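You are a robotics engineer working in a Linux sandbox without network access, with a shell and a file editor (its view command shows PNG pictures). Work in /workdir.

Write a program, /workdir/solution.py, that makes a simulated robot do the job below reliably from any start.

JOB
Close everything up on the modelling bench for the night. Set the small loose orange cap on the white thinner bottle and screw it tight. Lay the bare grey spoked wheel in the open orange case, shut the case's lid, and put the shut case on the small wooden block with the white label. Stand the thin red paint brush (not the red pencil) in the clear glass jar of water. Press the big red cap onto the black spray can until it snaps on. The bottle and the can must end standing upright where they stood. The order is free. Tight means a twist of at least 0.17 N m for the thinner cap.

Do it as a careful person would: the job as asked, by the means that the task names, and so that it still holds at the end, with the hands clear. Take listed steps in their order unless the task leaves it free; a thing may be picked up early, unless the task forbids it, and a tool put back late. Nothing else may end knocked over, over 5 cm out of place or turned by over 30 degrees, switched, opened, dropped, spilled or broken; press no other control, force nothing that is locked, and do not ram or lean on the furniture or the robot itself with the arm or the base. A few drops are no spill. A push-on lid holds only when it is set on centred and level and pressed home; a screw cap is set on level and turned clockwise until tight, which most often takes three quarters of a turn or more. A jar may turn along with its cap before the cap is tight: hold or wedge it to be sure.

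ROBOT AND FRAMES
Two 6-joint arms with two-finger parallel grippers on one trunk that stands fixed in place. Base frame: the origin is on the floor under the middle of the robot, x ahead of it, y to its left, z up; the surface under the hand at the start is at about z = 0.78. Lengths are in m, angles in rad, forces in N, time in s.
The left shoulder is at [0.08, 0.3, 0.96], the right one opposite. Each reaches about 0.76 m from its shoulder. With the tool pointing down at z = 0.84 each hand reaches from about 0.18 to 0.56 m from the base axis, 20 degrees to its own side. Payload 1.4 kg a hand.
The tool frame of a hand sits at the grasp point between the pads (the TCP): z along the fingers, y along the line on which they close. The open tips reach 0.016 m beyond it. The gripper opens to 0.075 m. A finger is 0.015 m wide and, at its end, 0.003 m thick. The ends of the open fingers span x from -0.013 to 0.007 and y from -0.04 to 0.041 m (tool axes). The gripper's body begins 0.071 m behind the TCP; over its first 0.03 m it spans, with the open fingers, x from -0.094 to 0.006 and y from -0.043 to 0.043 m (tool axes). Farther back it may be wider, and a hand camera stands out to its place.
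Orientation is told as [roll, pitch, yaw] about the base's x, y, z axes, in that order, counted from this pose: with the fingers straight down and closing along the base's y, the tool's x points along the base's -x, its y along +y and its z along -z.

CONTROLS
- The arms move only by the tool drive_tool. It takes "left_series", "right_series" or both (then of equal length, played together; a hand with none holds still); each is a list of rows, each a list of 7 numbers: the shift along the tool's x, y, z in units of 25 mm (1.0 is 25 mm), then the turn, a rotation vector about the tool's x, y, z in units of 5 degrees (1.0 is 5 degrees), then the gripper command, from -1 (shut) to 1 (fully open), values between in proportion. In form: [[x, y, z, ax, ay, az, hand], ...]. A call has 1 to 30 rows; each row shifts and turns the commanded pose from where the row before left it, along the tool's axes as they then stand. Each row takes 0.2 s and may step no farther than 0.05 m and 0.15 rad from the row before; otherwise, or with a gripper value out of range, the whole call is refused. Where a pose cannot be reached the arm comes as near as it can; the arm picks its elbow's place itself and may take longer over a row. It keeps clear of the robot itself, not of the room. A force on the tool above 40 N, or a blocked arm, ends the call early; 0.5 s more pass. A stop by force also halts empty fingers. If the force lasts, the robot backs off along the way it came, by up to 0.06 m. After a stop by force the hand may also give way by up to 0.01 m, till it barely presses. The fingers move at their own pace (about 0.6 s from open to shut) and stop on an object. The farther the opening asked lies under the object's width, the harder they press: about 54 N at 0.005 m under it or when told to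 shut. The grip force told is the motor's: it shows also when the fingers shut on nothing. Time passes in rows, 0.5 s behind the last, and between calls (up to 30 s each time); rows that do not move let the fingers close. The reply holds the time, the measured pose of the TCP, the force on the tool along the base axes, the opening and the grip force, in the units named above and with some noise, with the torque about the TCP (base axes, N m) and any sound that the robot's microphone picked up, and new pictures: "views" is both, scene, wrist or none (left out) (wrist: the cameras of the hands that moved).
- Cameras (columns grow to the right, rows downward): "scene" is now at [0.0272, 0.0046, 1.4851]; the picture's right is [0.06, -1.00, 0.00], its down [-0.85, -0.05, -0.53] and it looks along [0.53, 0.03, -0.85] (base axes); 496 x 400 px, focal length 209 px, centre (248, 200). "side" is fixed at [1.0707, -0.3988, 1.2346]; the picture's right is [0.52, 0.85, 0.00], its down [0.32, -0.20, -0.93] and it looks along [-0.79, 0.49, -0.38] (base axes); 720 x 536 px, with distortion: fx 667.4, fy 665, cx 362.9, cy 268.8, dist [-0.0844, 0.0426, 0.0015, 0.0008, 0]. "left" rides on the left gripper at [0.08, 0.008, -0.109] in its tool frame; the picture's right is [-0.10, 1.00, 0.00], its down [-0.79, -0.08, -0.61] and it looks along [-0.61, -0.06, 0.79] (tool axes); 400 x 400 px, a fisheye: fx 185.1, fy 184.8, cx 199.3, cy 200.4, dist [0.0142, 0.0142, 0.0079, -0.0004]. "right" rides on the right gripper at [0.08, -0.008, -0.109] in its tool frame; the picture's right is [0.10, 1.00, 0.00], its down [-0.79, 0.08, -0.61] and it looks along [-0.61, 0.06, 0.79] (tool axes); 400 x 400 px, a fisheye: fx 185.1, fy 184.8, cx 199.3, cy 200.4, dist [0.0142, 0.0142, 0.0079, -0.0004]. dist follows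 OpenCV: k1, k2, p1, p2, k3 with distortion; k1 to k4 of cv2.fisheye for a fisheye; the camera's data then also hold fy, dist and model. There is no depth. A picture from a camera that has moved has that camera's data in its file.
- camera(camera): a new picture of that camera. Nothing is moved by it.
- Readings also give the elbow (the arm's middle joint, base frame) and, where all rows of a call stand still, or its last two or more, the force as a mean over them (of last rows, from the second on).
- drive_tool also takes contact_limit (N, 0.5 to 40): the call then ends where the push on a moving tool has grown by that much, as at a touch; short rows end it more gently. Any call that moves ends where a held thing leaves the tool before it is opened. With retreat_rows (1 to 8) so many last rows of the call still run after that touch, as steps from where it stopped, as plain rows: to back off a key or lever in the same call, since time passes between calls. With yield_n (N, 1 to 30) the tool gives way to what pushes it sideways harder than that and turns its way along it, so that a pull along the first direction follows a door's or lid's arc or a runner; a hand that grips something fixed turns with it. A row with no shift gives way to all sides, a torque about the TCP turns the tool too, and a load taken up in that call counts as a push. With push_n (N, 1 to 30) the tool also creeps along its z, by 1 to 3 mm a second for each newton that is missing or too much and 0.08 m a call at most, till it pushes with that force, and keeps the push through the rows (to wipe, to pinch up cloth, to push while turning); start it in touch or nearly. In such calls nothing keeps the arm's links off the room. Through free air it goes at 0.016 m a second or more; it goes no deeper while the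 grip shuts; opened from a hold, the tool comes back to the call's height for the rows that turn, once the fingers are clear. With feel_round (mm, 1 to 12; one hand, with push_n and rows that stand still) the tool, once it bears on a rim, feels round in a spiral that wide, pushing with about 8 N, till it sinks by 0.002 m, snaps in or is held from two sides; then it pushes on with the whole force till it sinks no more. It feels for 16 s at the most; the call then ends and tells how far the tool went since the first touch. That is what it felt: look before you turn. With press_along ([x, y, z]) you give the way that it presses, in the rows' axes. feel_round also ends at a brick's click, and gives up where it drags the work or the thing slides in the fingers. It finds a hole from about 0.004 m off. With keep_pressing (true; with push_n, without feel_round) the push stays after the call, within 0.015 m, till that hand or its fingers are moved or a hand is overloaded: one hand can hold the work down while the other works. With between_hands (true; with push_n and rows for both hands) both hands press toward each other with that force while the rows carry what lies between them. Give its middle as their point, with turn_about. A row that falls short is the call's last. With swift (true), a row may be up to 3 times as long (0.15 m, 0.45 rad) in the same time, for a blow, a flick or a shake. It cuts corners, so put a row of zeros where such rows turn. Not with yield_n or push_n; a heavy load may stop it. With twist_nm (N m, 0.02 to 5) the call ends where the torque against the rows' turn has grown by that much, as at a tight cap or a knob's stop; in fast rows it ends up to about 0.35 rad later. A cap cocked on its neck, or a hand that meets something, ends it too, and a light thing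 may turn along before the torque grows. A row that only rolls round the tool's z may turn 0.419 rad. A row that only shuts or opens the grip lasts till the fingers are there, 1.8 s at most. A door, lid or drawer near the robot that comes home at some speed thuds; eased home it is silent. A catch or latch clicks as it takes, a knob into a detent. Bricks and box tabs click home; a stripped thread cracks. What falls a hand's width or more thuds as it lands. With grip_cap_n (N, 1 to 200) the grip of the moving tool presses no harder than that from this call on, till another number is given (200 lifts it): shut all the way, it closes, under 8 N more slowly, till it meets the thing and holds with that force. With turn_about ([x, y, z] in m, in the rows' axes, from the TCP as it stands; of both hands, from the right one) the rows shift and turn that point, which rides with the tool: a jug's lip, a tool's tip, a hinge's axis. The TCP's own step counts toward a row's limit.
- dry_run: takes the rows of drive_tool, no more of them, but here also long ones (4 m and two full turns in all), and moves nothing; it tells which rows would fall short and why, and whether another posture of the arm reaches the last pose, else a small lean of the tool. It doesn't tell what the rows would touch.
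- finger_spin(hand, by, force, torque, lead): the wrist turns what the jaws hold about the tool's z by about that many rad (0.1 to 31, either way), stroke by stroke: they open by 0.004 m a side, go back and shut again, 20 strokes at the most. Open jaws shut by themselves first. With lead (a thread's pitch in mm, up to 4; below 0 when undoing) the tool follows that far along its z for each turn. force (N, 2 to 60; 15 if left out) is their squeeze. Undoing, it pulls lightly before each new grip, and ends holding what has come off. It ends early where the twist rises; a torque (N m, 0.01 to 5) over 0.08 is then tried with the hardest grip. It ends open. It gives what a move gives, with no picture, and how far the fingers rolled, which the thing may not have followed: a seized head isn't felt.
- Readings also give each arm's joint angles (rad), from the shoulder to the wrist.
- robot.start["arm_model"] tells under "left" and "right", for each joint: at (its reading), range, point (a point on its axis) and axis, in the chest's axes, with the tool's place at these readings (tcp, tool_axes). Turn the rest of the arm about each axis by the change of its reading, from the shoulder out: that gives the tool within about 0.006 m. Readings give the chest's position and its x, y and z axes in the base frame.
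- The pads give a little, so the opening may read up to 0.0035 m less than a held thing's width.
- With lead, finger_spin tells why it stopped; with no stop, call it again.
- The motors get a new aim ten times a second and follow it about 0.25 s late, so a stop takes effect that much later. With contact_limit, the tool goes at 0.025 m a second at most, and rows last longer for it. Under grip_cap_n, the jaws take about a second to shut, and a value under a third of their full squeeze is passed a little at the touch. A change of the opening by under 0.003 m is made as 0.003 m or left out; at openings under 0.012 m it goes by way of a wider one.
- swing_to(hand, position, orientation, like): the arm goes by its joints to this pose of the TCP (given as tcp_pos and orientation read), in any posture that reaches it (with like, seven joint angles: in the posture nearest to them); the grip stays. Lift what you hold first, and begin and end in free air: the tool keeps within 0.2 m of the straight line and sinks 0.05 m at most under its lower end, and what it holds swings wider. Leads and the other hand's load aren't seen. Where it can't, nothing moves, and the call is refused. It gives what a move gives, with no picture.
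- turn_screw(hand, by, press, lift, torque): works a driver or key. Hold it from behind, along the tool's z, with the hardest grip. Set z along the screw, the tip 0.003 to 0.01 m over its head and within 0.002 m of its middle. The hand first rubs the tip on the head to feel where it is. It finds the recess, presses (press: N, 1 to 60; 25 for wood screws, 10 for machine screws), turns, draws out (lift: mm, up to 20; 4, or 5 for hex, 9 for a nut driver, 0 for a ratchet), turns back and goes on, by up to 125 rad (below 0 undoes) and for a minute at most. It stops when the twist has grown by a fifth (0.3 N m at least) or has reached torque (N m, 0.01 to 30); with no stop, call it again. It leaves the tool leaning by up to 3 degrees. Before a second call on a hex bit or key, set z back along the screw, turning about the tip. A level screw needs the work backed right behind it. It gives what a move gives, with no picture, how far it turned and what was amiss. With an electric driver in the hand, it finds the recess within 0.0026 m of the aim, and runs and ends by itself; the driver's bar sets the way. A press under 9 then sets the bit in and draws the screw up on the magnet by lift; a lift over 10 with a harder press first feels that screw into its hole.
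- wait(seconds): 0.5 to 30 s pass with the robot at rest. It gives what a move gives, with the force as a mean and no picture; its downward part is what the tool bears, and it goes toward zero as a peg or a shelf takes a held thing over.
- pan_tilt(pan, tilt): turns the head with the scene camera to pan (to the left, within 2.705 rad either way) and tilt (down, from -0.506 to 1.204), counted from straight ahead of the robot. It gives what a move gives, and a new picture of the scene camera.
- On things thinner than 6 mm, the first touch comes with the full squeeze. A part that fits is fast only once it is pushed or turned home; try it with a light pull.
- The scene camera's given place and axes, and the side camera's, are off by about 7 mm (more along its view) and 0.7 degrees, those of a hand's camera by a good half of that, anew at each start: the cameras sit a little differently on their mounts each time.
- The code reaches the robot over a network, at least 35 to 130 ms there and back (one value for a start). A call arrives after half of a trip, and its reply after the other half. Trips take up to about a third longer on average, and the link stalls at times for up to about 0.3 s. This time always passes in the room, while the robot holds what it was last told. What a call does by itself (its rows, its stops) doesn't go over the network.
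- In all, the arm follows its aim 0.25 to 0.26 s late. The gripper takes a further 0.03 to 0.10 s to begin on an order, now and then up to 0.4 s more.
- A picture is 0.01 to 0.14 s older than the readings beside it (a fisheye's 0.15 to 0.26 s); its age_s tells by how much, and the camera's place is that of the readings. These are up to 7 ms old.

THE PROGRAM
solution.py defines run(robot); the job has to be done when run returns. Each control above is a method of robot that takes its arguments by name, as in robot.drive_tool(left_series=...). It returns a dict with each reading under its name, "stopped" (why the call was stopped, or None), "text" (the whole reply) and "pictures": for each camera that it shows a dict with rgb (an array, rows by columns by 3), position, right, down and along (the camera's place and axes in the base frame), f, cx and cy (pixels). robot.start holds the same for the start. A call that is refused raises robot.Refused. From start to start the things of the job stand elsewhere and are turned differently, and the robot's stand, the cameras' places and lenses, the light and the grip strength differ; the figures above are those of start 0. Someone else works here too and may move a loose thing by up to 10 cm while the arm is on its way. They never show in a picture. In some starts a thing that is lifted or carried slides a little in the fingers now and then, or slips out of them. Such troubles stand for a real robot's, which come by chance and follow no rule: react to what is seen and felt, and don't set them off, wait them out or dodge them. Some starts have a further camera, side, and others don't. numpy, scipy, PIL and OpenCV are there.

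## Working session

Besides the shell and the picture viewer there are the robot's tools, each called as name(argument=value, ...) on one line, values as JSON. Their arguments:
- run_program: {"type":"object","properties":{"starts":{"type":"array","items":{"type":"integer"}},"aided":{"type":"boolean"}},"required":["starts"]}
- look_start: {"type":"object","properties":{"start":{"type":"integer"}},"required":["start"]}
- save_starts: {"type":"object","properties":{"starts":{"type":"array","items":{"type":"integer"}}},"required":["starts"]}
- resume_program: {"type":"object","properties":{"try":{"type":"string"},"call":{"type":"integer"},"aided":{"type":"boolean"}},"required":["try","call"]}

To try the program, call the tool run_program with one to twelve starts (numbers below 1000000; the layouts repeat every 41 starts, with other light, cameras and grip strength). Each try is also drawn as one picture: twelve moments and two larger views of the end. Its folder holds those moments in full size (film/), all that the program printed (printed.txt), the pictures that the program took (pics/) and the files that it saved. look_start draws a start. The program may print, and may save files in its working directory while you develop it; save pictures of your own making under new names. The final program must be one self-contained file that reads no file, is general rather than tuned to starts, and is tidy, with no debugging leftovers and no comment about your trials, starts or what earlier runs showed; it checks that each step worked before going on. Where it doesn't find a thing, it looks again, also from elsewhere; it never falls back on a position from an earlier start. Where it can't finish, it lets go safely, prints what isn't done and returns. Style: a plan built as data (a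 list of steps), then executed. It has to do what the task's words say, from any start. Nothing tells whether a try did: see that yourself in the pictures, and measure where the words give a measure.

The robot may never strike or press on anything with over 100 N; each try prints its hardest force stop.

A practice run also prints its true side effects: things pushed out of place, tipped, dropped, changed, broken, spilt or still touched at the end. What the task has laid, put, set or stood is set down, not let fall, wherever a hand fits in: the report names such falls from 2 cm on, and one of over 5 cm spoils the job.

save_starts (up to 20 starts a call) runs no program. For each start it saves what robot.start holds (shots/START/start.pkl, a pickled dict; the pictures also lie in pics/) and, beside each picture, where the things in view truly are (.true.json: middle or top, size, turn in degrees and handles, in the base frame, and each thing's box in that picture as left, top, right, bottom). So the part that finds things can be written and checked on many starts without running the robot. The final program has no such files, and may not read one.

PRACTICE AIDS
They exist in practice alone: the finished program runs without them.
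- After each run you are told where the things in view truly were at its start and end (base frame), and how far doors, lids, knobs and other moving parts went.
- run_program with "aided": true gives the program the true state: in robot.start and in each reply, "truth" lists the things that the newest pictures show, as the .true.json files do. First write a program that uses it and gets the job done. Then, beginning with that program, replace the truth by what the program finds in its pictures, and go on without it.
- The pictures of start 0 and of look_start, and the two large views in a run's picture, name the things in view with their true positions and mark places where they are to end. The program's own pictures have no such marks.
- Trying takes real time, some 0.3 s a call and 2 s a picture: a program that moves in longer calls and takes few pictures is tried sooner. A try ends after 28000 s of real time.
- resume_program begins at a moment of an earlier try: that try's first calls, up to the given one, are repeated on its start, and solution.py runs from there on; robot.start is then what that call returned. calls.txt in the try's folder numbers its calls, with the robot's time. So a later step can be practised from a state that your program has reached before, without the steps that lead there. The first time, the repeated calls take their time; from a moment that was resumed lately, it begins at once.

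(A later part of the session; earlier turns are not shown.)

```bash
cd /workdir; ls; wc -l src/*.py dev/*.py; cat dev/build.sh; cat dev/harness.py; cat dev/exp13.py
```

```text
dev
pics
runs
shots
solution.py
src
start0
view
   137 src/a_geom.py
   216 src/b_view.py
   102 src/c_things.py
   313 src/d_hand.py
   452 src/e_jobs.py
    82 dev/ba.py
    25 dev/ba1.py
    12 dev/exp10.py
    13 dev/exp11.py
    32 dev/exp12.py
     6 dev/exp13.py
    65 dev/exp2.py
    50 dev/exp3.py
    23 dev/exp4.py
    29 dev/exp5.py
    17 dev/exp6.py
    35 dev/exp7.py
    25 dev/exp8.py
    19 dev/exp9.py
    26 dev/fit1.py
    62 dev/gt.py
   121 dev/harness.py
    42 dev/kin.py
    42 dev/lib.py
    22 dev/t1.py
    15 dev/t10.py
    22 dev/t11.py
    24 dev/t12.py
     8 dev/t13.py
    22 dev/t14.py
     9 dev/t15.py
    12 dev/t16.py
    25 dev/t17.py
    11 dev/t18.py
    19 dev/t2.py
    16 dev/t3.py
    16 dev/t4.py
    15 dev/t5.py
    21 dev/t6.py
    11 dev/t7.py
    11 dev/t8.py
    10 dev/t9.py
  2235 total
#!/bin/bash
# build.sh [exp file]: with an experiment, the harness and it are appended
cd /workdir
if [ -n "$1" ]; then cat src/[a-e]_*.py dev/harness.py dev/$1 > solution.py; else cat src/[a-z]_*.py > solution.py; fi
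python3 -c "import ast;ast.parse(open('/workdir/solution.py').read())"


# ================================================================ DEV HARNESS
import pickle, time, os, re, sys
np.set_printoptions(precision=2, suppress=True, linewidth=200)
LOGF = None
def log(*a):
    print(*a, file=LOGF, flush=True)
class Proxy:
    def __init__(s, robot):
        global LOGF
        LOGF = open('log.txt', 'w')
        s.r = robot; s.start = robot.start; s.Refused = robot.Refused; s.n = 0; s.truth = {}; s.t0 = time.time(); s.last = robot.start
        s.note(robot.start); s.pk = open('calls.pkl', 'wb'); s.tag = ''
        pickle.dump(('start', {}, robot.start, ''), s.pk)
    def note(s, r):
        for t in r.get('truth', []) or []: s.truth[t['name']] = t
    def __getattr__(s, name):
        f = getattr(s.r, name)
        def call(**k):
            s.n += 1
            r = f(**k); s.note(r)
            if 'left_force' in r: s.last = r
            hs = [h for h in HANDS if h + '_series' in k or k.get('hand') == h]
            o = {a: b for a, b in k.items() if not a.endswith('_series') and b != 'none' and a not in ('press_along', 'views')}
            txt = ' '.join('%s n%d p%s F%s M%s w%.1f g%.0f' % (h[0], len(k.get(h + '_series', [])), np.round(np.array(r[h + '_tcp_pos']) * 1e3, 1), np.round(r.get(h + '_mean force', r[h + '_force']), 0), np.array(r[h + '_torque']), r[h + '_width'] * 1e3, r[h + '_finger_force']) for h in hs)
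            extra = {a: b for a, b in r.items() if not re.match(r'(left|right)_(tcp_pos|orientation|force|mean force|torque|width|finger_force|joint angles|elbow)$', a) and "allow a turn" not in a and a not in ("taken", 't', 'stopped', 'text', 'pictures', 'truth', 'chest position', 'chest axes', 'head pan, tilt')}
            if name != 'camera': log('  #%d t%.1f %s' % (s.n, r.get('t', 0), name if name != 'drive_tool' else ''), txt, o or '', 'STOP ' + re.sub(r'stopped in | hand|the commanded pose is now the measured one', '', str(r['stopped'])) if r.get('stopped') else '', extra or '', list(r.get('pictures', {})) or '')
            pickle.dump((name, k, r, s.tag), s.pk); s.pk.flush()
            return r
        return call
NAMES = {'bottle': 'thinner bottle', 'orange cap': 'thinner cap', 'can': 'spray can', 'red cap': 'lid', 'wheel': 'grey spoked wheel', 'case': 'orange parts case', 'block': 'wooden display base', 'jar': 'rinsing jar', 'brush': 'red paint brush'}
def true_pose(robot, name):
    t = robot.truth[NAMES[name]]
    return frame([t['centre'][0], t['centre'][1], t['foot_top_z'][0]], spin(2, np.radians(t['yaw'])))
def tell(robot, *names):
    out = []
    for n in names:
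        t = robot.truth.get(NAMES.get(n, n), {})
        out.append('%s %s y%s t%s %s' % (n, np.round(np.array(t.get('centre', [0])) * 1e3).astype(int), t.get('yaw'), t.get('tilt'), t.get('now', '')))
    log('    TRUTH', ' | '.join(out))
def start_number():
    return int(re.search(r'start(\d+)', os.getcwd()).group(1))
def aided_rig(robot):
    robot = Proxy(robot); s = start_number(); f = f'/workdir/dev/x/cal{s}.pkl'
    resumed = robot.start.get('t', 0) > 0
    now = robot.start
    if resumed:
        robot.start = pickle.load(open(f'/workdir/shots/{s % 41}/start.pkl', 'rb'))
    rig = Rig(robot)
    if resumed:
        c = pickle.load(open(f, 'rb')); rig.head_mount = c['head']
        for h in rig.hands: h.zero, h.base, h.mount = c[h.side]
        for k, v in c['truth'].items(): robot.truth.setdefault(k, v)
        r = robot.pan_tilt(pan=0.0, tilt=1.0); rig.note(r)
        for h in rig.hands: h.aim = h.read_joints; h.opening = OPEN if r[h.side + '_finger_force'] < 3 else 0
    else:
        robot.tag = 'survey'; rig.survey(); robot.tag = ''
        pickle.dump(dict({h.side: (h.zero, h.base, h.mount) for h in rig.hands}, head=rig.head_mount, truth=robot.truth), open(f, 'wb'))
    for n in NAMES: rig.things[n].T = true_pose(robot, n)
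    if robot.truth['parts case lid']['now'] < 5: rig.things['lid'].shut(); rig.things['wheel'].T = None
    return robot, rig
def snap(robot, rig, hand, tag, *names, side=True):
    robot.tag = tag
    v = rig.wrist_view(hand) if hand else None
    if side and 'side' in robot.start['pictures']: robot.camera(camera='side')
    robot.tag = ''
    log('==', tag); tell(robot, *names)
    return v
def true_look(rig, hand, *things):
    robot = rig.robot; robot.tag = 'look ' + ','.join(t.name for t in things) + (' holding ' + hand.load.name if hand.load else '')
    rig.wrist_view(hand)
    if SIDE and 'side' in robot.start['pictures']: robot.camera(camera='side')
    robot.tag = ''
    tell(robot, *[t.name for t in things])
    for t in things:
        d = robot.truth[NAMES[t.name]]; mid = (t.points[:, 2].max() if t.name != 'case' else 0.024) / 2
        if t.name == 'jar': mid = 0.039
        R = t.T[:3, :3] if t.round or t is hand.load or d['tilt'] > 10 else spin(2, np.radians(d['yaw']))
        t.T = frame(d['centre'] - mid * R[:, 2], R)
        if t is hand.load:
            new = inverse(hand.pose) @ t.T
            if gap(new, hand.hold)[0] > 0.012: hand.load = None; raise Trouble('the %s is not in the hand' % t.name)
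            log('      hold change', (new - hand.hold)[:3, 3] * 1e3) if gap(new, hand.hold)[0] > 0.003 else 0
            hand.hold = new
SIDE = False; BEYOND = False
Rig.look = true_look
def run(robot):
    try:
        main(robot)
    except Exception:
        import traceback; log('CRASH', traceback.format_exc()[-900:]); print('crash')
def jobs(rig, *steps):
    for f in steps:
      for attempt in range(2):
        log('=====', f.__name__)
        try:
            f(rig); break
        except Trouble as e:
            log('TROUBLE', e); print(f.__name__, e)
            for h in rig.hands:
                if gap(h.pose, rig.parking(h))[0] > 0.05:
                    rig.robot.tag = 'trouble'; rig.wrist_view(h); tell(rig.robot, *NAMES)
                    if h.load and 'left the tool' not in str(e): return
                    h.load = None; rig.grip(h, max(h.width + 0.01, 0.03)); rig.slide(h, shifted(h.pose, UP * 0.03)); rig.park(h)
            rig.head_view()
            for n in NAMES:
                if rig.things[n].T is not None: rig.things[n].T = true_pose(rig.robot, n)
def run(robot):
    try:
        main(robot)
    except Exception:
        import traceback; log('CRASH', traceback.format_exc()[-900:]); print('crash')
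def jobs(rig, *steps):
    for f in steps:
        log('=====', f.__name__)
        try: f(rig)
        except Trouble as e:
            log('TROUBLE', e); print(f.__name__, e)
            for h in rig.hands:
                if h.load: return
def main(robot):
    global SIDE, BEYOND
    robot, rig = aided_rig(robot)
    BEYOND = start_number() == 0; SIDE = BEYOND
    jobs(rig, cap_can, stand_brush); SIDE = False
    jobs(rig, screw_thinner_cap)
```

```bash
cd /workdir; cat src/e_jobs.py
```

```text
# ---------------------------------------------------------------- choosing grasps and ways

AROUND = np.radians(np.arange(0, 360, 10))
HOVER = 0.05


def grasp(point, tilt, depth, yaw=0.0):
    """A tool pose in a thing's frame that pinches it at a point, so far beyond the TCP."""
    return frame(point, pointing(yaw, np.radians(tilt))) @ frame([0.003, 0, -depth])


def turned(T, angles):
    """A pose turned about its own z."""
    return T @ frame(np.zeros(3), spin(2, angles))


def column(poses, height):
    """Poses with the vertical way down to them."""
    return np.array([shifted(poses, UP * height * s) for s in (0, 0.2, 0.5, 1)])


def best_way(rig, hand, ways, width, ignore=(), cost=0.0, limit=np.inf, load=None):
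    """The cost and the number of the way (second axis) that a hand follows with the most ease and room."""
    q = hand.joints_for(ways)
    slack = hand.arm.slack(q).min(0)
    strain = 4 * np.maximum(0.25 - slack, 0) + 0.2 * np.abs(q[0, :, 4]) + 0.1 * np.abs(q[0, :, 5])
    cost = cost + np.where(slack > 0.04, strain, np.inf)
    best, number = limit, None
    for part in np.array_split(np.argsort(cost), len(cost) // 8 + 1):
        part = part[cost[part] < best]
        if not len(part):
            break
        room = rig.clearances(hand, q[:, part], width, load, ignore, floor=BENCH - 0.03).min((0, 2))
        total = cost[part] + np.where(room > 0.003, 2 * (np.maximum(0.025 - room, 0) / 0.02) ** 2, np.inf)
        if total.min() < best:
            best, number = total.min(), part[np.argmin(total)]
    return (np.inf, None) if number is None else (best, number)


class NoWay(Trouble):
    """No grasp serves both where a thing lies and where it is to go."""


class Carry:
    """How a thing may be carried: grasps with their costs, and a function that gives the thing's ways into its target."""

    def __init__(self, thing, grasps, opening, ways, target=None, costs=0.0, force=200):
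        self.thing, self.grasps, self.opening, self.force = thing, grasps, opening, force
        self.ways, self.target, self.costs = ways, target, costs

    def choose(self, rig):
        """Settle on a hand, a grasp and a way. A round thing's frame is turned to suit the grasp."""
        thing, best = self.thing, (np.inf,)
        starts = turned(thing.T, AROUND if thing.round else [0.0])
        for hand in rig.hands:
            for G, cost in self.grasps:
                total, start = best_way(rig, hand, column(starts @ G, HOVER), self.opening, (thing,), cost, best[0])
                if start is not None:
                    total, way = self.best_goal(rig, hand, G, total, best[0])
                    if way is not None:
                        best = total, hand, G, starts[start], way
        if len(best) == 1:
            raise NoWay("no way to carry the " + thing.name)
        _, self.hand, self.G, thing.T, self.way = best
        log('plan', thing.name, '%.2f' % best[0], self.hand.side, 'q', np.degrees(self.hand.joints_for(thing.T @ self.G)).round(), np.degrees(self.hand.joints_for(self.goal() @ self.G)).round())

    def best_goal(self, rig, hand, G, cost=0.0, limit=np.inf):
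        load = apply(inverse(G), self.thing.points[::5])
        return best_way(rig, hand, self.ways() @ G, self.thing.width + 0.008, (self.thing, self.target), cost + self.costs, limit, load)

    def goal(self, stage=0):
        return self.ways()[stage, self.way]

    def tool(self, T):
        """The tool's pose that puts the held thing at T."""
        return T @ inverse(self.hand.hold)

    def pick(self, rig):
        """Take the thing from where it lies, and lift it."""
        thing = self.thing
        for _ in range(4):
            self.choose(rig)
            hand, G, expected = self.hand, self.G, thing.T
            rig.park(rig.other(hand))
            hand.opening = self.opening
            rig.travel(hand, shifted(thing.T @ G, UP * HOVER))
            rig.look(hand, thing)
            if near(expected, thing.T):
                break
        else:
            raise Trouble("the %s does not keep its place" % thing.name)
        above = thing.points[:, 2].max() - (G @ [-0.003, 0, 0.016, 1])[2] + 0.012
        rig.line_up(hand, lambda: shifted(thing.T @ G, UP * above), [thing])
        if thing.width < 0.006:
            # A thin thing is caught only with the fingertips on the bench.
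            rig.slide(hand, shifted(thing.T @ G, -0.005 * UP), 0.004, rest=1)
        else:
            rig.line_up(hand, lambda: thing.T @ G, [thing], 0.003)
        rig.grip(hand, 0, self.force)
        if abs(hand.width - thing.width) > 0.005:
            raise Trouble("the %s is not between the fingers" % thing.name)
        hand.load, hand.hold, hand.source = thing, inverse(hand.pose) @ thing.T, thing.T
        hand.hold[1, 3] = inverse(G)[1, 3]
        rig.slide(hand, shifted(hand.pose, UP * 0.015), 0.005)
        rig.look(hand, thing)
        rig.slide(hand, shifted(hand.pose, UP * (HOVER - 0.015)))

    def bring(self, rig):
        """Carry the thing to the beginning of its way into the target, wherever that now is."""
        for _ in range(4):
            _, self.way = self.best_goal(rig, self.hand, inverse(self.hand.hold))
            if self.way is None:
                raise Trouble("no way on with the " + self.thing.name)
            expected = self.goal(-1)
            rig.travel(self.hand, self.tool(expected))
            rig.look(self.hand, *filter(None, (self.thing, self.target)))
            if near(expected, self.goal(-1)):
                return
        raise Trouble("the %s does not keep its place" % self.target.name)

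    def set_down(self, rig):
        """Lower the thing until it rests at its goal."""
        rig.slide(self.hand, self.tool(shifted(self.goal(), -0.002 * UP)), 0.004, rest=1)
        return self.thing.place[2] - self.goal()[2, 3] < 0.004


def near(A, B):
    distance, angle = gap(A, B)
    return distance < 0.015 and angle < 0.15


def release(rig, hand, opening, rise):
    rig.grip(hand, opening)
    hand.load = None
    rig.slide(hand, shifted(hand.pose, UP * rise), 0.008)


def check(holds, complaint):
    if not holds:
        raise Trouble(complaint)


def lay_anew(rig, thing, grasps, opening, cost_of_yaw):
    """Lay a thing on a free spot of the bench nearby, turned so that it is easier to work with."""
    spots = [thing.place * [1, 1, 0] + [x, y, BENCH] for x in np.arange(-0.15, 0.06, 0.05) for y in (-0.06, 0, 0.06)]
    poses = turned(frame([p for p in spots if 0.26 < p[0] < 0.47])[:, None], AROUND[::2]).reshape(-1, 4, 4)
    costs = cost_of_yaw(np.arctan2(poses[:, 1, 0], poses[:, 0, 0])) + 3 * np.linalg.norm(poses[:, :3, 3] - thing.place, axis=1)
    carry = Carry(thing, grasps, opening, lambda: column(poses, 0.03), costs=costs)
    carry.pick(rig)
    carry.bring(rig)
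    carry.set_down(rig)
    release(rig, carry.hand, opening, HOVER)
    rig.look(carry.hand, thing)


# ---------------------------------------------------------------- the thinner

RIM = 0.116
HOLD = grasp((0, 0, 0.067), 70, 0.012)                # the left hand on the bottle
TWIST = grasp((0, 0, 0.116), -9, 0.010)               # the right hand on the cap, leaning away from the left one
TWIST_WAY = np.array([shifted(grasp((0, 0, 0.116), 10, 0.010), [0.04, 0, 0.045]), shifted(TWIST, UP * 0.022), TWIST])
STROKE = np.radians(22)
TIGHT = 0.40                                          # as the motors tell it, whose friction may be 0.15 N m of that


def hooking(x, z, lean):
    """The cap over the bottle's rim: shifted, and leaning about the inner edge at its back."""
    return frame([x - 0.011, 0, z], spin(1, -np.radians(lean))) @ frame([0.011, 0, 0])


def set_thinner_cap(rig):
    """The cap fits closely, so it is hooked over the rim aslant and then rolled level."""
    cap, bottle = rig.things["orange cap"], rig.things["bottle"]
    marks = np.array([hooking(0, -0.011, 0), hooking(0, 0.03, 0), hooking(-0.005, -0.002, 25), hooking(-0.005, 0.03, 25)])

    def rims():
        return turned(frame(bottle.place + UP * RIM), AROUND)

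    def at(x, z, lean):
        return carry.tool(rims()[carry.way] @ hooking(x, z, lean))

    def seated():
        offset = cap.place - bottle.place
        return offset[2] < RIM - 0.0045 and np.linalg.norm(offset[:2]) < 0.006

    carry = Carry(cap, [(grasp((0, 0, 0.009), tilt, 0.010), tilt / 40) for tilt in (0, 10, 20, 30)], 0.05,
                  lambda: rims() @ marks[:, None], bottle)
    carry.pick(rig)
    carry.bring(rig)
    hand = carry.hand
    for _ in range(5):
        rig.line_up(hand, lambda: at(-0.005, 0.006, 25), [cap, bottle])
        rig.line_up(hand, lambda: at(-0.005, -0.002, 25), [cap, bottle])
        way = [at(x, -0.0025, 25) for x in np.linspace(-0.005, 0.004, 5)[1:]]
        way += [at(0.004, -0.003, lean) for lean in np.linspace(25, 0, 11)[1:]]
        way += [at(x, z, 0) for x, z in ((0.003, -0.005), (0.002, -0.007), (0, -0.009), (0, -0.010))]
        rig.drive({hand: hand.joints_for(np.array(way))}, rest=2)
        rig.look(hand, cap, bottle)
        if seated():
            release(rig, hand, 0.045, 0.03)
            rig.look(hand, cap, bottle)
            return check(seated(), "the cap did not stay on the bottle")
        rig.slide(hand, at(0, 0.012, 0), 0.004)
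    raise Trouble("the cap does not go over the bottle's rim")


def plan_hold(rig):
    """The heading from which the left hand takes the bottle, and how far it moves it for the right hand to reach the cap."""
    cap, bottle = rig.things["orange cap"], rig.things["bottle"]
    holder, hand = rig.hands
    shifts = [np.zeros(3)] + [[d * np.cos(a), d * np.sin(a), 0.014] for d in (0.03, 0.06, 0.09, 0.12) for a in np.radians([130, 160, 190, 220])]
    stands = turned(frame(bottle.place), AROUND)
    load = apply(inverse(HOLD), bottle.points[::5])
    best = (np.inf,)
    for shift in np.array(shifts):
        works = shifted(stands, shift)
        slack = hand.slack(np.array([works @ G for G in TWIST_WAY] + [turned(works, a) @ TWIST for a in (STROKE, -STROKE)])).min(0)
        cost = np.where(slack > 0.03, 3 * np.maximum(0.15 - slack, 0) + 10 * np.linalg.norm(shift) + 0.5 * shift.any(), np.inf)
        ways = [stands @ HOLD @ frame([0, 0, -back]) for back in (0, 0.03, 0.06)]
        ways += [shifted(stands @ HOLD, shift * [s, s, 1]) for s in (0.5, 1)]
        total, k = best_way(rig, holder, np.array(ways), OPEN, (bottle, cap), cost, best[0], load)
        if k is not None:
            best = total, AROUND[k], shift
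    check(len(best) > 1, "no way to hold the bottle")
    log('screw plan %.2f' % best[0], np.degrees(best[1]), best[2])
    return best[1:]


def screw_thinner_cap(rig):
    """The left hand holds the bottle while the right hand turns the cap, stroke by stroke."""
    cap, bottle = rig.things["orange cap"], rig.things["bottle"]
    holder, hand = rig.hands

    def held(back=0.0):
        return turned(frame(bottle.place * [1, 1, 0] + UP * BENCH), heading) @ HOLD @ frame([0, 0, -back])

    def axis(angle=0.0):
        return turned(frame(cap.place - UP * 0.107), heading + angle)

    def angle():
        R = (inverse(axis()) @ hand.pose @ inverse(TWIST))[:3, :3]
        return np.arctan2(R[1, 0], R[0, 0])

    def turn_to(end, step, **options):
        angles = np.linspace(angle(), end, int(abs(end - angle()) / step) + 2)[1:]
        return rig.drive({hand: hand.joints_for(axis(angles) @ TWIST)}, **options)

    def twist():
        """The twist on the cap, as a mean of what both hands bear."""
        readings = []
        for _ in range(3):
            rig.stay(hand, 1)
            readings.append(hand.torque[2] - holder.torque[2])
        log('   twist', np.array(readings) / 2, hand.torque[2], holder.torque[2])
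        return np.mean(readings) / 2

    def stroke():
        """One turn of the cap. Tells whether it is tight."""
        turn_to(STROKE, 0.11)
        rig.settle(hand, axis(STROKE) @ TWIST, 0.002)
        rig.grip(hand, 0)
        check(abs(hand.width - cap.width) < 0.004, "the cap is not between the fingers")
        turn_to(-STROKE, 0.07, twist_nm=0.3)
        for aim in np.arange(angle(), -STROKE, -0.04)[1:]:
            rig.drive({hand: hand.joints_for(axis([aim]) @ TWIST)}, rest=2)
            if twist() > TIGHT:
                return True
        return False

    for _ in range(3):
        heading, shift = plan_hold(rig)
        expected = held()
        holder.opening = OPEN
        rig.travel(holder, shifted(held(0.06), UP * 0.03))
        rig.look(holder, bottle, cap)
        if near(expected, held()):
            break
    rig.line_up(holder, lambda: held(0.035), [bottle, cap], 0.003)
    rig.line_up(holder, held, [bottle, cap], 0.003)
    rig.grip(holder, 0, 35)
    check(abs(holder.width - bottle.width) < 0.004, "the bottle is not between the fingers")
    home = holder.pose
    try:
        if shift.any():
            rig.slide(holder, shifted(home, shift * UP), 0.004)
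            rig.slide(holder, shifted(home, shift), 0.008)
            rig.settle(holder, shifted(home, shift), 0.002)
            bottle.T, cap.T = (holder.pose @ inverse(home) @ thing.T for thing in (bottle, cap))
        rig.look(holder, bottle, cap)
        hand.opening = 0.04
        rig.travel(hand, axis() @ TWIST_WAY[0])
        rig.look(hand, cap, bottle)
        for G in TWIST_WAY[1:]:
            rig.line_up(hand, lambda: axis() @ G, [cap, bottle])
        for count in range(24):
            tight = stroke()
            rig.robot.camera(camera='right'); tell(rig.robot, 'orange cap', 'bottle')
            if tight:
                turn_to(angle() + 0.02, 0.07)
                break
            rig.grip(hand, 0.036)
    finally:
        if gap(hand.pose, axis() @ TWIST)[0] < 0.035:
            rig.grip(hand, 0.04)
            turn_to(0, 0.11)
            for G in TWIST_WAY[1::-1]:
                rig.slide(hand, axis() @ G)
        rig.park(hand)
        if shift.any():
            rig.slide(holder, shifted(home, shift * UP), 0.008)
            rig.slide(holder, home, 0.004)
        rig.settle(holder, home)
        bottle.T, cap.T = (shifted(thing.T, -shift) for thing in (bottle, cap))
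        rig.grip(holder, OPEN)
        rig.slide(holder, shifted(home @ frame([0, 0, -0.06]), UP * 0.01), 0.008)
    rig.look(holder, bottle, cap)
    check(tight, "the cap does not get tight")


# ---------------------------------------------------------------- the wheel and its case

def lay_wheel(rig):
    wheel, case = rig.things["wheel"], rig.things["case"]
    askew = np.radians(np.tile(np.arange(-20, 21, 5), 2))
    angles = askew + np.repeat([np.pi / 2, -np.pi / 2], 9)
    carry = Carry(wheel, [(grasp((0, 0, 0.009), tilt, 0.011), abs(tilt) / 100) for tilt in range(-10, 45, 5)], OPEN,
                  lambda: column(turned(shifted(case.T, UP * 0.002), angles), 0.045), case, 10 * askew ** 2)
    try:
        carry.choose(rig)
    except NoWay:
        walls = [(grasp((0, -0.031, 0.016), tilt, 0.008, yaw), tilt / 100) for tilt in (0, 15, 30, 45) for yaw in (0, np.pi)]
        lay_anew(rig, case, walls, 0.025, lambda yaw: 2 * (1 + np.sin(yaw)))
    carry.pick(rig)
    carry.bring(rig)
    for _ in range(4):
        rig.line_up(carry.hand, lambda: carry.tool(shifted(carry.goal(), UP * 0.03)), [wheel, case], 0.0015)
        if carry.set_down(rig):
            release(rig, carry.hand, wheel.width + 0.008, 0.045)
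            rig.look(carry.hand, wheel, case)
            return check(np.abs(wheel.place - case.place).max() < 0.016 and wheel.place[2] < case.place[2] + 0.008, "the wheel does not lie flat in the case")
    raise Trouble("the wheel does not go into the case")


def shut_case(rig):
    """The shut fingertips push the lid over and ease it down."""
    case, lid, wheel = rig.things["case"], rig.things["lid"], rig.things["wheel"]
    arc = [lid_frame(a) @ [0, -0.056, 0.0035, 1] for a in np.radians([*range(100, 12, -6), 12, 9, 6, 4, 2, 0, -2])]
    points = frame(np.array([arc[0] + [0, 0.024, 0.05, 0], arc[0] + [0, 0.024, 0, 0], *arc])[:, :3])
    tools = np.array([grasp((0, 0, 0), tilt, 0.016, yaw) for tilt in (0, 15, 30) for yaw in AROUND])
    best = (np.inf,)
    for hand in rig.hands:
        ways = case.T @ points[:, None] @ tools
        room = rig.clearances(hand, hand.joints_for(ways[1]), 0.0).min(1)
        cost = np.where(room > 0.006, 40 * np.maximum(0.016 - room, 0), np.inf)
        total, k = best_way(rig, hand, ways[[0, 1, 6, 12, -1]], 0.0, (case, lid, wheel), cost, best[0])
        if k is not None:
            best = total, hand, tools[k]
    check(len(best) > 1, "no way to the case's lid")
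    _, hand, G = best
    log('lid plan', best[0], hand.side, np.degrees(hand.joints_for(case.T @ G)).round(), 'heading', np.degrees(np.arctan2(-G[1, 0], -G[0, 0])))
    rig.park(rig.other(hand))
    hand.opening, expected = 0.0, case.T
    rig.travel(hand, case.T @ points[0] @ G)
    rig.look(hand, case)
    check(near(expected, case.T), "the case has been moved")
    rig.slide(hand, case.T @ points[1] @ G, 0.008)
    rig.drive({hand: hand.paced(hand.joints_for(case.T @ points[2:] @ G), 0.012)})
    T, tip = case.T @ points[-2] @ G, np.array([-0.003, 0, 0.016])
    rig.press(hand, T, tip, 0, 9)
    left_open = hand.pose[2, 3] - T[2, 3]
    log('   lid gap', left_open * 1e3)
    rig.press(hand, T, tip, 9, 0)
    rig.slide(hand, shifted(T, UP * 0.06))
    check(left_open < 0.004, "the lid does not shut")
    lid.shut()
    wheel.T = None
    rig.look(hand, case)


def put_case(rig):
    case, block = rig.things["case"], rig.things["block"]
    # The tab at the middle of the lid keeps the fingers toward the case's ends.
    grasps = [(grasp((x, 0, 0.012), tilt, 0.009, yaw), tilt / 100) for x in (-0.028, 0.028) for yaw in (0, np.pi) for tilt in (0, 10, 20, 30, 45)]
    carry = Carry(case, grasps, OPEN, lambda: column(turned(shifted(block.T, UP * 0.018), AROUND), 0.035), block,
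                  np.abs(np.sin(2 * AROUND)) + 0.2 * np.abs(np.cos(AROUND)))
    carry.pick(rig)
    carry.bring(rig)
    carry.set_down(rig)
    release(rig, carry.hand, OPEN, HOVER)
    rig.look(carry.hand, case, block)
    check(np.linalg.norm(case.place - block.place - 0.018 * UP) < 0.02, "the case is not on the block")


# ---------------------------------------------------------------- the spray can

def cap_can(rig):
    cap, can = rig.things["red cap"], rig.things["can"]
    carry = Carry(cap, [(grasp((0, 0, 0.033), tilt, 0.008), abs(tilt - 35) / 60) for tilt in (15, 25, 35, 45, 55)], OPEN,
                  lambda: column(turned(frame(can.place + UP * 0.148), AROUND), 0.05), can, force=20)
    carry.pick(rig)
    carry.bring(rig)
    hand = carry.hand
    for _ in range(3):
        rig.heard = ""
        for height in (0.037, 0.02):
            rig.line_up(hand, lambda: carry.tool(shifted(carry.goal(), UP * height)), [cap, can])
        carry.set_down(rig)
        T, middle, force = carry.tool(carry.goal()), apply(hand.hold, np.array([[0, 0, 0.03]]))[0], 0
        while "snap" not in rig.heard and force < 22:
            rig.press(hand, T, middle, force, force + 4)
            force += 4
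        rig.press(hand, T, middle, force, 0)
        if "snap" in rig.heard:
            release(rig, hand, OPEN, 0.045)
            rig.look(hand, cap, can)
            return check(np.linalg.norm(cap.place - can.place - 0.148 * UP) < 0.008, "the red cap is not on the can")
    raise Trouble("the red cap does not snap on")


# ---------------------------------------------------------------- the brush

def stand_brush(rig):
    brush, jar = rig.things["brush"], rig.things["jar"]
    leans = np.radians([0, 10, 20, 28])
    stands = [frame([-0.04 * np.tan(lean), 0, 0.006], spin(2, np.pi) @ spin(1, np.pi / 2 - lean)) @ frame([-0.085, 0, -0.0025]) for lean in leans]

    def ways():
        """The brush with its bristles on the jar's floor, leaning toward any heading, and drawn out from there."""
        poses = (turned(frame(jar.place), AROUND)[:, None] @ stands).reshape(-1, 4, 4)
        return np.array([poses @ frame([-out, 0, 0]) for out in (0, 0.05, 0.105)])

    grasps = [(grasp((x, 0, 0.004), tilt, 0.013, np.pi), abs(tilt) / 40 + 5 * abs(x + 0.045))
              for x in (-0.07, -0.05, -0.03) for tilt in (-28, -14, 0, 14, 28)]
    carry = Carry(brush, grasps, 0.03, ways, jar, np.tile(np.abs(leans - 0.33), len(AROUND)))
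    try:
        carry.choose(rig)
    except NoWay:
        middles = [(grasp((0, 0, 0.004), tilt, 0.013, yaw), tilt / 40) for tilt in (0, 14, 28) for yaw in (0, np.pi)]
        lay_anew(rig, brush, middles, 0.03, lambda yaw: 2 * (1 + np.cos(yaw)))
    carry.pick(rig)
    carry.bring(rig)
    hand = carry.hand
    rig.line_up(hand, lambda: carry.tool(carry.goal(-1)), [brush, jar], 0.004)
    rig.slide(hand, carry.tool(carry.goal()), 0.008, rest=1)
    rig.grip(hand, 0.03)
    hand.load = None
    rig.robot.camera(camera='left'); tell(rig.robot, 'brush', 'jar')
    rig.grip(hand, OPEN)
    rig.slide(hand, shifted(hand.pose @ frame([0, 0, -0.05]), UP * 0.06))
    rig.look(hand, brush, jar)
```

```bash
cd /workdir; cat src/d_hand.py
```

```text
# ---------------------------------------------------------------- the hands

OPEN = 0.075
PLAY = np.radians([0.25, 0.55, 0.35, 0.22, 0.25, 0.25])     # by which friction makes each joint trail
CAMERA_BALLS = np.array([(0.083, 0, -0.113, 0.021), (0.05, 0, -0.117, 0.013), (0.025, 0, -0.119, 0.013), (0, 0, -0.12, 0.013)])
STIFFNESS = np.array([80, 80, 80, 10, 10, 10])     # of the joints, in N m per rad
DROOP = np.radians([0, 0.15, 0, 0, 0, 0])


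class Trouble(Exception):
    """A step did not go as planned."""


@functools.cache
def gripper_points(width, spacing=0.006):
    """Points on the edges of the gripper, the fingers first."""
    points = []
    for part in gripper_parts(width)[2:]:
        for a, b in ((0, 4), (1, 5), (2, 6), (3, 7), (0, 2), (1, 3)):
            points.append(np.linspace(part[a], part[b], int(np.linalg.norm(part[a] - part[b]) / spacing / 1.5) + 2)[:-1])
    for part in gripper_parts(width)[:2]:
        points.append(box_edges((part[-1] - part[0]) / 2, 0.02) + part.mean(0))
    return np.unique(np.concatenate(points).round(5), axis=0)


class Hand:
    """One arm with its gripper. Joint angles are as the robot reads them, poses are as they truly are."""

    def __init__(self, robot, side):
        self.robot, self.side = robot, side
        self.sign = 1 if side == "left" else -1
        self.arm = Arm(robot.start, side)
        self.zero, self.base, self.mount = np.zeros(6), np.zeros(3), np.eye(4)
        self.read(robot.start)
        self.rest = self.aim = self.read_joints
        self.opening = OPEN
        self.load, self.hold, self.source = None, None, None     # what it holds, how, and where that lay

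    def read(self, reply):
        R = Rotation.from_euler("xyz", reply[self.side + "_orientation"]).as_matrix() @ pointing(0)
        self.read_pose = frame(reply[self.side + "_tcp_pos"], R)
        self.read_joints = self.arm.solve(self.read_pose)
        self.width = reply[self.side + "_width"]
        self.force = np.array(reply.get(self.side + "_mean force", reply[self.side + "_force"]))
        self.torque = np.array(reply[self.side + "_torque"])

    @property
    def pose(self):
        return self.pose_at(self.read_joints)

    def pose_at(self, q):
        return shifted(self.arm.forward(q + self.zero), self.base)

    def joints_for(self, T):
        return self.arm.solve(shifted(T, -self.base)) - self.zero

    def slack(self, T):
        return self.arm.slack(self.joints_for(T))

    def balls(self, q):
        """The tool's pose, and the middles and radii of balls that fill the arm and the camera."""
        T, links = self.arm.links(q + self.zero)
        middles = [links[..., k, :] * (1 - s) + links[..., k + 1, :] * s for k in (0, 1) for s in np.arange(6) / 6]
        middles = np.concatenate([np.stack(middles, -2), links[..., 2:, :], apply(T, CAMERA_BALLS[:, :3])], -2)
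        return shifted(T, self.base), middles + self.base, np.r_[[0.04] * 12, 0.047, 0.042, 0.038, CAMERA_BALLS[:, 3]]

    def body(self, q, width, load=None):
        """Middles and radii of balls for the whole arm: its gripper and the points of a load are balls of no size."""
        T, middles, radii = self.balls(q)
        points = np.concatenate([gripper_points(round(width, 3))] + ([] if load is None else [load]))
        return np.concatenate([middles, apply(T, points)], -2), np.r_[radii, np.zeros(len(points))]

    def distance(self, points, q, width):
        """How far points are from this arm in a posture."""
        T, middles, radii = self.balls(q)
        squares = (points ** 2).sum(-1)[..., None] - 2 * points @ middles.T + (middles ** 2).sum(-1)
        room = (np.sqrt(np.abs(squares)) - radii).min(-1)
        local = (points - T[:3, 3]) @ T[:3, :3]
        near = np.linalg.norm(local - [-0.04, 0, -0.06], axis=-1) < 0.2
        if near.any():
            room[near] = np.min([room[near]] + [Convex(part).distance(local[near]) for part in gripper_parts(width)], 0)
        return room

    def leading(self, path):
        """Aims that take the joints along a path: ahead of them by their play."""
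        lead, aims = self.aim + DROOP - self.read_joints, []
        for step, q in zip(np.diff([self.read_joints, *path], axis=0), path):
            lead = np.clip(lead + 2 * step, -PLAY, PLAY)
            aims.append(q + lead - DROOP)
        return aims

    def give(self, q, force, point):
        """By how much the aim must lie beyond a posture for a point of the tool to exert a force."""
        places = apply(self.arm.forward(np.vstack([q, q + 1e-5 * np.eye(6)])), point[None])[:, 0]
        return (places[1:] - places[0]) @ force / 1e-5 / STIFFNESS

    def nudging(self, goal):
        """An aim that pushes the joints that are off their goal and leaves the others slack."""
        lead, miss = self.aim + DROOP - self.read_joints, goal - self.read_joints
        pushed = goal + np.sign(miss) * np.maximum(np.sign(miss) * lead, 0.75 * PLAY)
        eased = self.read_joints + lead - np.clip(0.6 * lead, -0.6 * PLAY, 0.6 * PLAY)
        return np.where(np.abs(miss) > np.radians(0.08), pushed, eased) - DROOP

    def rows(self, aims):
        """Rows for drive_tool that lead the command through these aims."""
        T = self.arm.forward([self.aim, *aims])
        self.aim = aims[-1]
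        D = inverse(T[:-1]) @ T[1:]
        return np.c_[D[:, :3, 3] / 0.025, rotvec(D[:, :3, :3]) / np.radians(5), np.full(len(D), 2 * self.opening / OPEN - 1)].round(6)

    def paced(self, corners, stride=0.035):
        """A path through joint angles, cut into steps that one row can make."""
        path = [self.read_joints]
        for q in corners:
            T = self.arm.forward(np.linspace(path[-1], q, 11))
            need = max(max(d / stride, a / (3.2 * stride)) for d, a in map(gap, T, T[1:]))
            path += list(np.linspace(path[-1], q, int(10 * need) + 2)[1:])
        return np.array(path[1:])

    def straight(self, T, stride=0.012):
        """The path of the joints for a straight move of the tool."""
        distance, angle = gap(self.pose, T)
        path = self.joints_for(between(self.pose, T, int(max(distance, angle / 5) / stride) + 1))
        if self.arm.slack(path).min() < -0.005:
            raise Trouble("the %s arm does not reach there" % self.side)
        return path


class Rig:
    """The robot with what it knows of the bench."""

    def __init__(self, robot):
        self.robot = robot
        self.hands = [Hand(robot, side) for side in HANDS]
        self.things = job_things()
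        self.head_mount = np.eye(4)
        self.heard = ""

    def other(self, hand):
        return self.hands[hand is self.hands[0]]

    def note(self, reply):
        self.heard += str(reply.get("heard", ""))
        for hand in self.hands:
            hand.read(reply)
            if hand.load:
                hand.load.T = hand.pose @ hand.hold
        return reply

    def command(self, aims, rest=0, views="none", **options):
        """Lead the hands' commands through their aims together. The reply tells whether something stopped them."""
        count = max(map(len, aims.values())) + rest
        ways = {hand: np.array([hand.aim, *way] + [way[-1]] * (count - len(way))) for hand, way in aims.items()}
        poses = [hand.arm.forward(way) for hand, way in ways.items()]
        cuts = np.max([[int(max(d / 0.042, a / 0.135)) + 1 for d, a in map(gap, T, T[1:])] for T in poses], 0)
        series = {hand.side + "_series": hand.rows(np.vstack([np.linspace(a, b, n + 1)[1:] for a, b, n in zip(way, way[1:], cuts)]))
                  for hand, way in ways.items()}
        count = cuts.sum()
        for part in np.array_split(np.arange(count), -(-count // 30)):
            reply = self.note(self.robot.drive_tool(**{k: rows[part].tolist() for k, rows in series.items()}, **options,
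                                                    views=views if part[-1] == count - 1 else "none"))
            short = [reply[key] for key in reply if "out of reach" in key]
            if reply["stopped"] or short:
                for hand in aims:
                    hand.aim = hand.read_joints
                if reply["stopped"] and "torque grew" not in reply["stopped"]:
                    raise Trouble(reply["stopped"])
                if short and part[-1] < count - 1:
                    raise Trouble(short[0])
                break
        return reply

    def drive(self, paths, **options):
        """Move hands along paths of their joints."""
        moved = {hand: np.abs(path[-1] - hand.read_joints) > 8 * PLAY for hand, path in paths.items()}
        reply = self.command({hand: hand.leading(path) for hand, path in paths.items()}, **options)
        for hand, path in paths.items():
            if not reply["stopped"]:
                hand.aim = hand.aim + 0.4 * moved[hand] * np.clip(hand.read_joints - path[-1], -2 * PLAY, 2 * PLAY)
        return reply

    def stay(self, hand, rows, **options):
        return self.command({hand: [hand.aim] * rows}, **options)

    def slide(self, hand, T, stride=0.012, **options):
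        return self.drive({hand: hand.straight(T, stride)}, **options)

    def settle(self, hand, T, within=0.0012, tries=4):
        """Nudge the tool until it stands where it should."""
        for _ in range(tries):
            distance, angle = gap(hand.pose, T)
            if distance < within and angle < 10 * within:
                break
            if distance > 0.006 or angle > 0.04:
                self.slide(hand, T, rest=1)
            else:
                self.command({hand: [hand.nudging(hand.joints_for(T))]}, rest=1)

    def press(self, hand, T, point, before, after, rest=2):
        """Let the force with which a point of the tool pushes down at the pose T change slowly."""
        q = hand.joints_for(T)
        forces = np.linspace(before, after, int(abs(after - before) / 4) + 2)[1:]
        return self.command({hand: [q + hand.give(q, -UP * force, point) for force in forces]}, rest=rest)

    def grip(self, hand, opening, force=200, **options):
        hand.opening = float(np.clip(opening, 0, OPEN))
        return self.stay(hand, 3, grip_cap_n=force, **options)

    # ------------------------------------------------------------ free ways

    def clearances(self, hand, q, width, load=None, ignore=(), floor=BENCH):
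        """How far the arm keeps from a level, from the other arm and from each thing (last axis), for each posture."""
        middles, radii = hand.body(q, width, load)
        other = self.other(hand)
        rooms = [middles[..., 2] - floor, other.distance(middles, other.read_joints, other.width)]
        rooms += [thing.distance(middles) for thing in self.things.values()
                  if thing.T is not None and thing not in ignore and thing is not hand.load]
        return np.stack([(room - radii).min(-1) for room in rooms], -1)

    def route(self, hand, goal):
        """Corners of a free way in joint space, high over everything that is low."""
        load = apply(hand.hold, hand.load.points[::3]) if hand.load else None

        def room(q):
            return self.clearances(hand, q, max(hand.width, hand.opening), load, floor=BENCH + 0.05)

        here = hand.read_joints
        ends = room(np.array([here, goal]))

        def free(corners):
            stops = np.array([here, *corners])
            way = np.vstack([np.linspace(a, b, int(np.abs(b - a).max() / 0.05) + 3) for a, b in zip(stops, stops[1:])])
            tips = hand.pose_at(way)[:, None, :3, 3]
            need = np.min([end - 0.003 + 0.15 * np.linalg.norm(tips - tips[k], axis=-1) for k, end in zip((0, -1), ends)], 0)
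            need = np.minimum(need, 0.03)
            return all((room(way[k::4]) >= need[k::4]).all() for k in range(min(4, len(way))))

        def raised(q, by):
            lifted = q + [0, -by, -0.5 * by, 0.5 * by, 0, 0]
            return np.clip(lifted, hand.arm.limits[:, 0] + 0.1, hand.arm.limits[:, 1] - 0.1)

        ways = [[goal]]
        for by in (0.1, 0.2, 0.35, 0.5, 0.7):
            ways += [[raised((here + goal) / 2, by), goal], [raised(here, by), raised(goal, by), goal]]
        chance = np.random.default_rng(0)
        for spread in np.linspace(0.1, 0.6, 120):
            ways.append([raised(q + chance.normal(0, spread / 2, 6), spread) for q in (here, goal)] + [goal])
        for corners in ways:
            if hand.arm.slack(np.array(corners)).min() > 0 and free(corners):
                return corners
        raise Trouble("no free way for the %s arm" % hand.side)

    def travel(self, hand, T):
        goal = hand.joints_for(T)
        if hand.arm.slack(goal) < 0:
            raise Trouble("the %s arm does not reach there" % hand.side)
        self.drive({hand: hand.paced(self.route(hand, goal))})

    def park(self, hand):
        if gap(hand.pose, self.parking(hand))[0] > 0.05:
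            self.travel(hand, self.parking(hand))

    # ------------------------------------------------------------ looking

    def wrist_view(self, hand):
        return View(self.stay(hand, 2, views="wrist")["pictures"][hand.side], hand)

    def line_up(self, hand, goal, things, within=0.002):
        """Bring the tool to a pose that depends on where things are, looking at them from there."""
        self.slide(hand, goal(), 0.008)
        for _ in range(3):
            self.settle(hand, goal(), 0.6 * within)
            self.look(hand, *things)
            if gap(hand.pose, goal())[0] < within:
                return
        self.settle(hand, goal(), 0.6 * within)

    def head_view(self):
        view = View(self.note(self.robot.pan_tilt(pan=0.0, tilt=1.0))["pictures"]["scene"])
        view.T = view.told @ self.head_mount
        return view

    def parking(self, hand):
        return frame([0.25, 0.58 * hand.sign, 1.02], pointing(hand.sign, 0.1))

    def survey(self):
        """Lift both hands, take pictures from many postures and calibrate the arms on them."""
        for height in (0.94, 1.03):
            paths = {}
            for hand in self.hands:
                poses = frame(np.r_[hand.pose[:2, 3], height], pointing(hand.read_joints[0], np.radians(np.arange(0, 60, 3))))
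                paths[hand] = hand.paced([hand.joints_for(poses[np.argmax(hand.slack(poses) > 0.05)])])
            self.drive(paths)
        views = []
        for x, y, z, *angles in SURVEY:
            yaw, tilt, sway = np.radians(angles)
            reply = self.drive({h: h.paced([h.joints_for(frame([x, y * h.sign, z], pointing(yaw * h.sign, tilt) @ spin(0, sway * h.sign)))])
                                for h in self.hands}, rest=3, views="wrist")
            views += [View(reply["pictures"][hand.side], hand) for hand in self.hands]
        self.drive({hand: hand.paced([hand.joints_for(self.parking(hand))]) for hand in self.hands})
        views.append(self.head_view())
        self.head_mount, agreed = calibrate(self.hands, views)
        for view in views[:-1]:
            view.mask_gripper()
        return views


# Postures of the left hand for the survey (x, y, z, yaw, tilt, sway); the right hand mirrors them.
SURVEY = [(0.36, 0.32, 1.02, 0, 8, 0), (0.30, 0.45, 1.02, 25, 5, 0), (0.30, 0.30, 1.02, 60, 0, 0),
          (0.30, 0.30, 1.03, 0, 30, 0), (0.45, 0.30, 1.03, 0, 20, -25), (0.50, 0.25, 1.05, -15, 35, 0),
          (0.42, 0.20, 1.04, -45, 25, 0), (0.33, 0.18, 1.02, -90, 0, -10), (0.27, 0.20, 1.00, -20, 0, 0)]
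```

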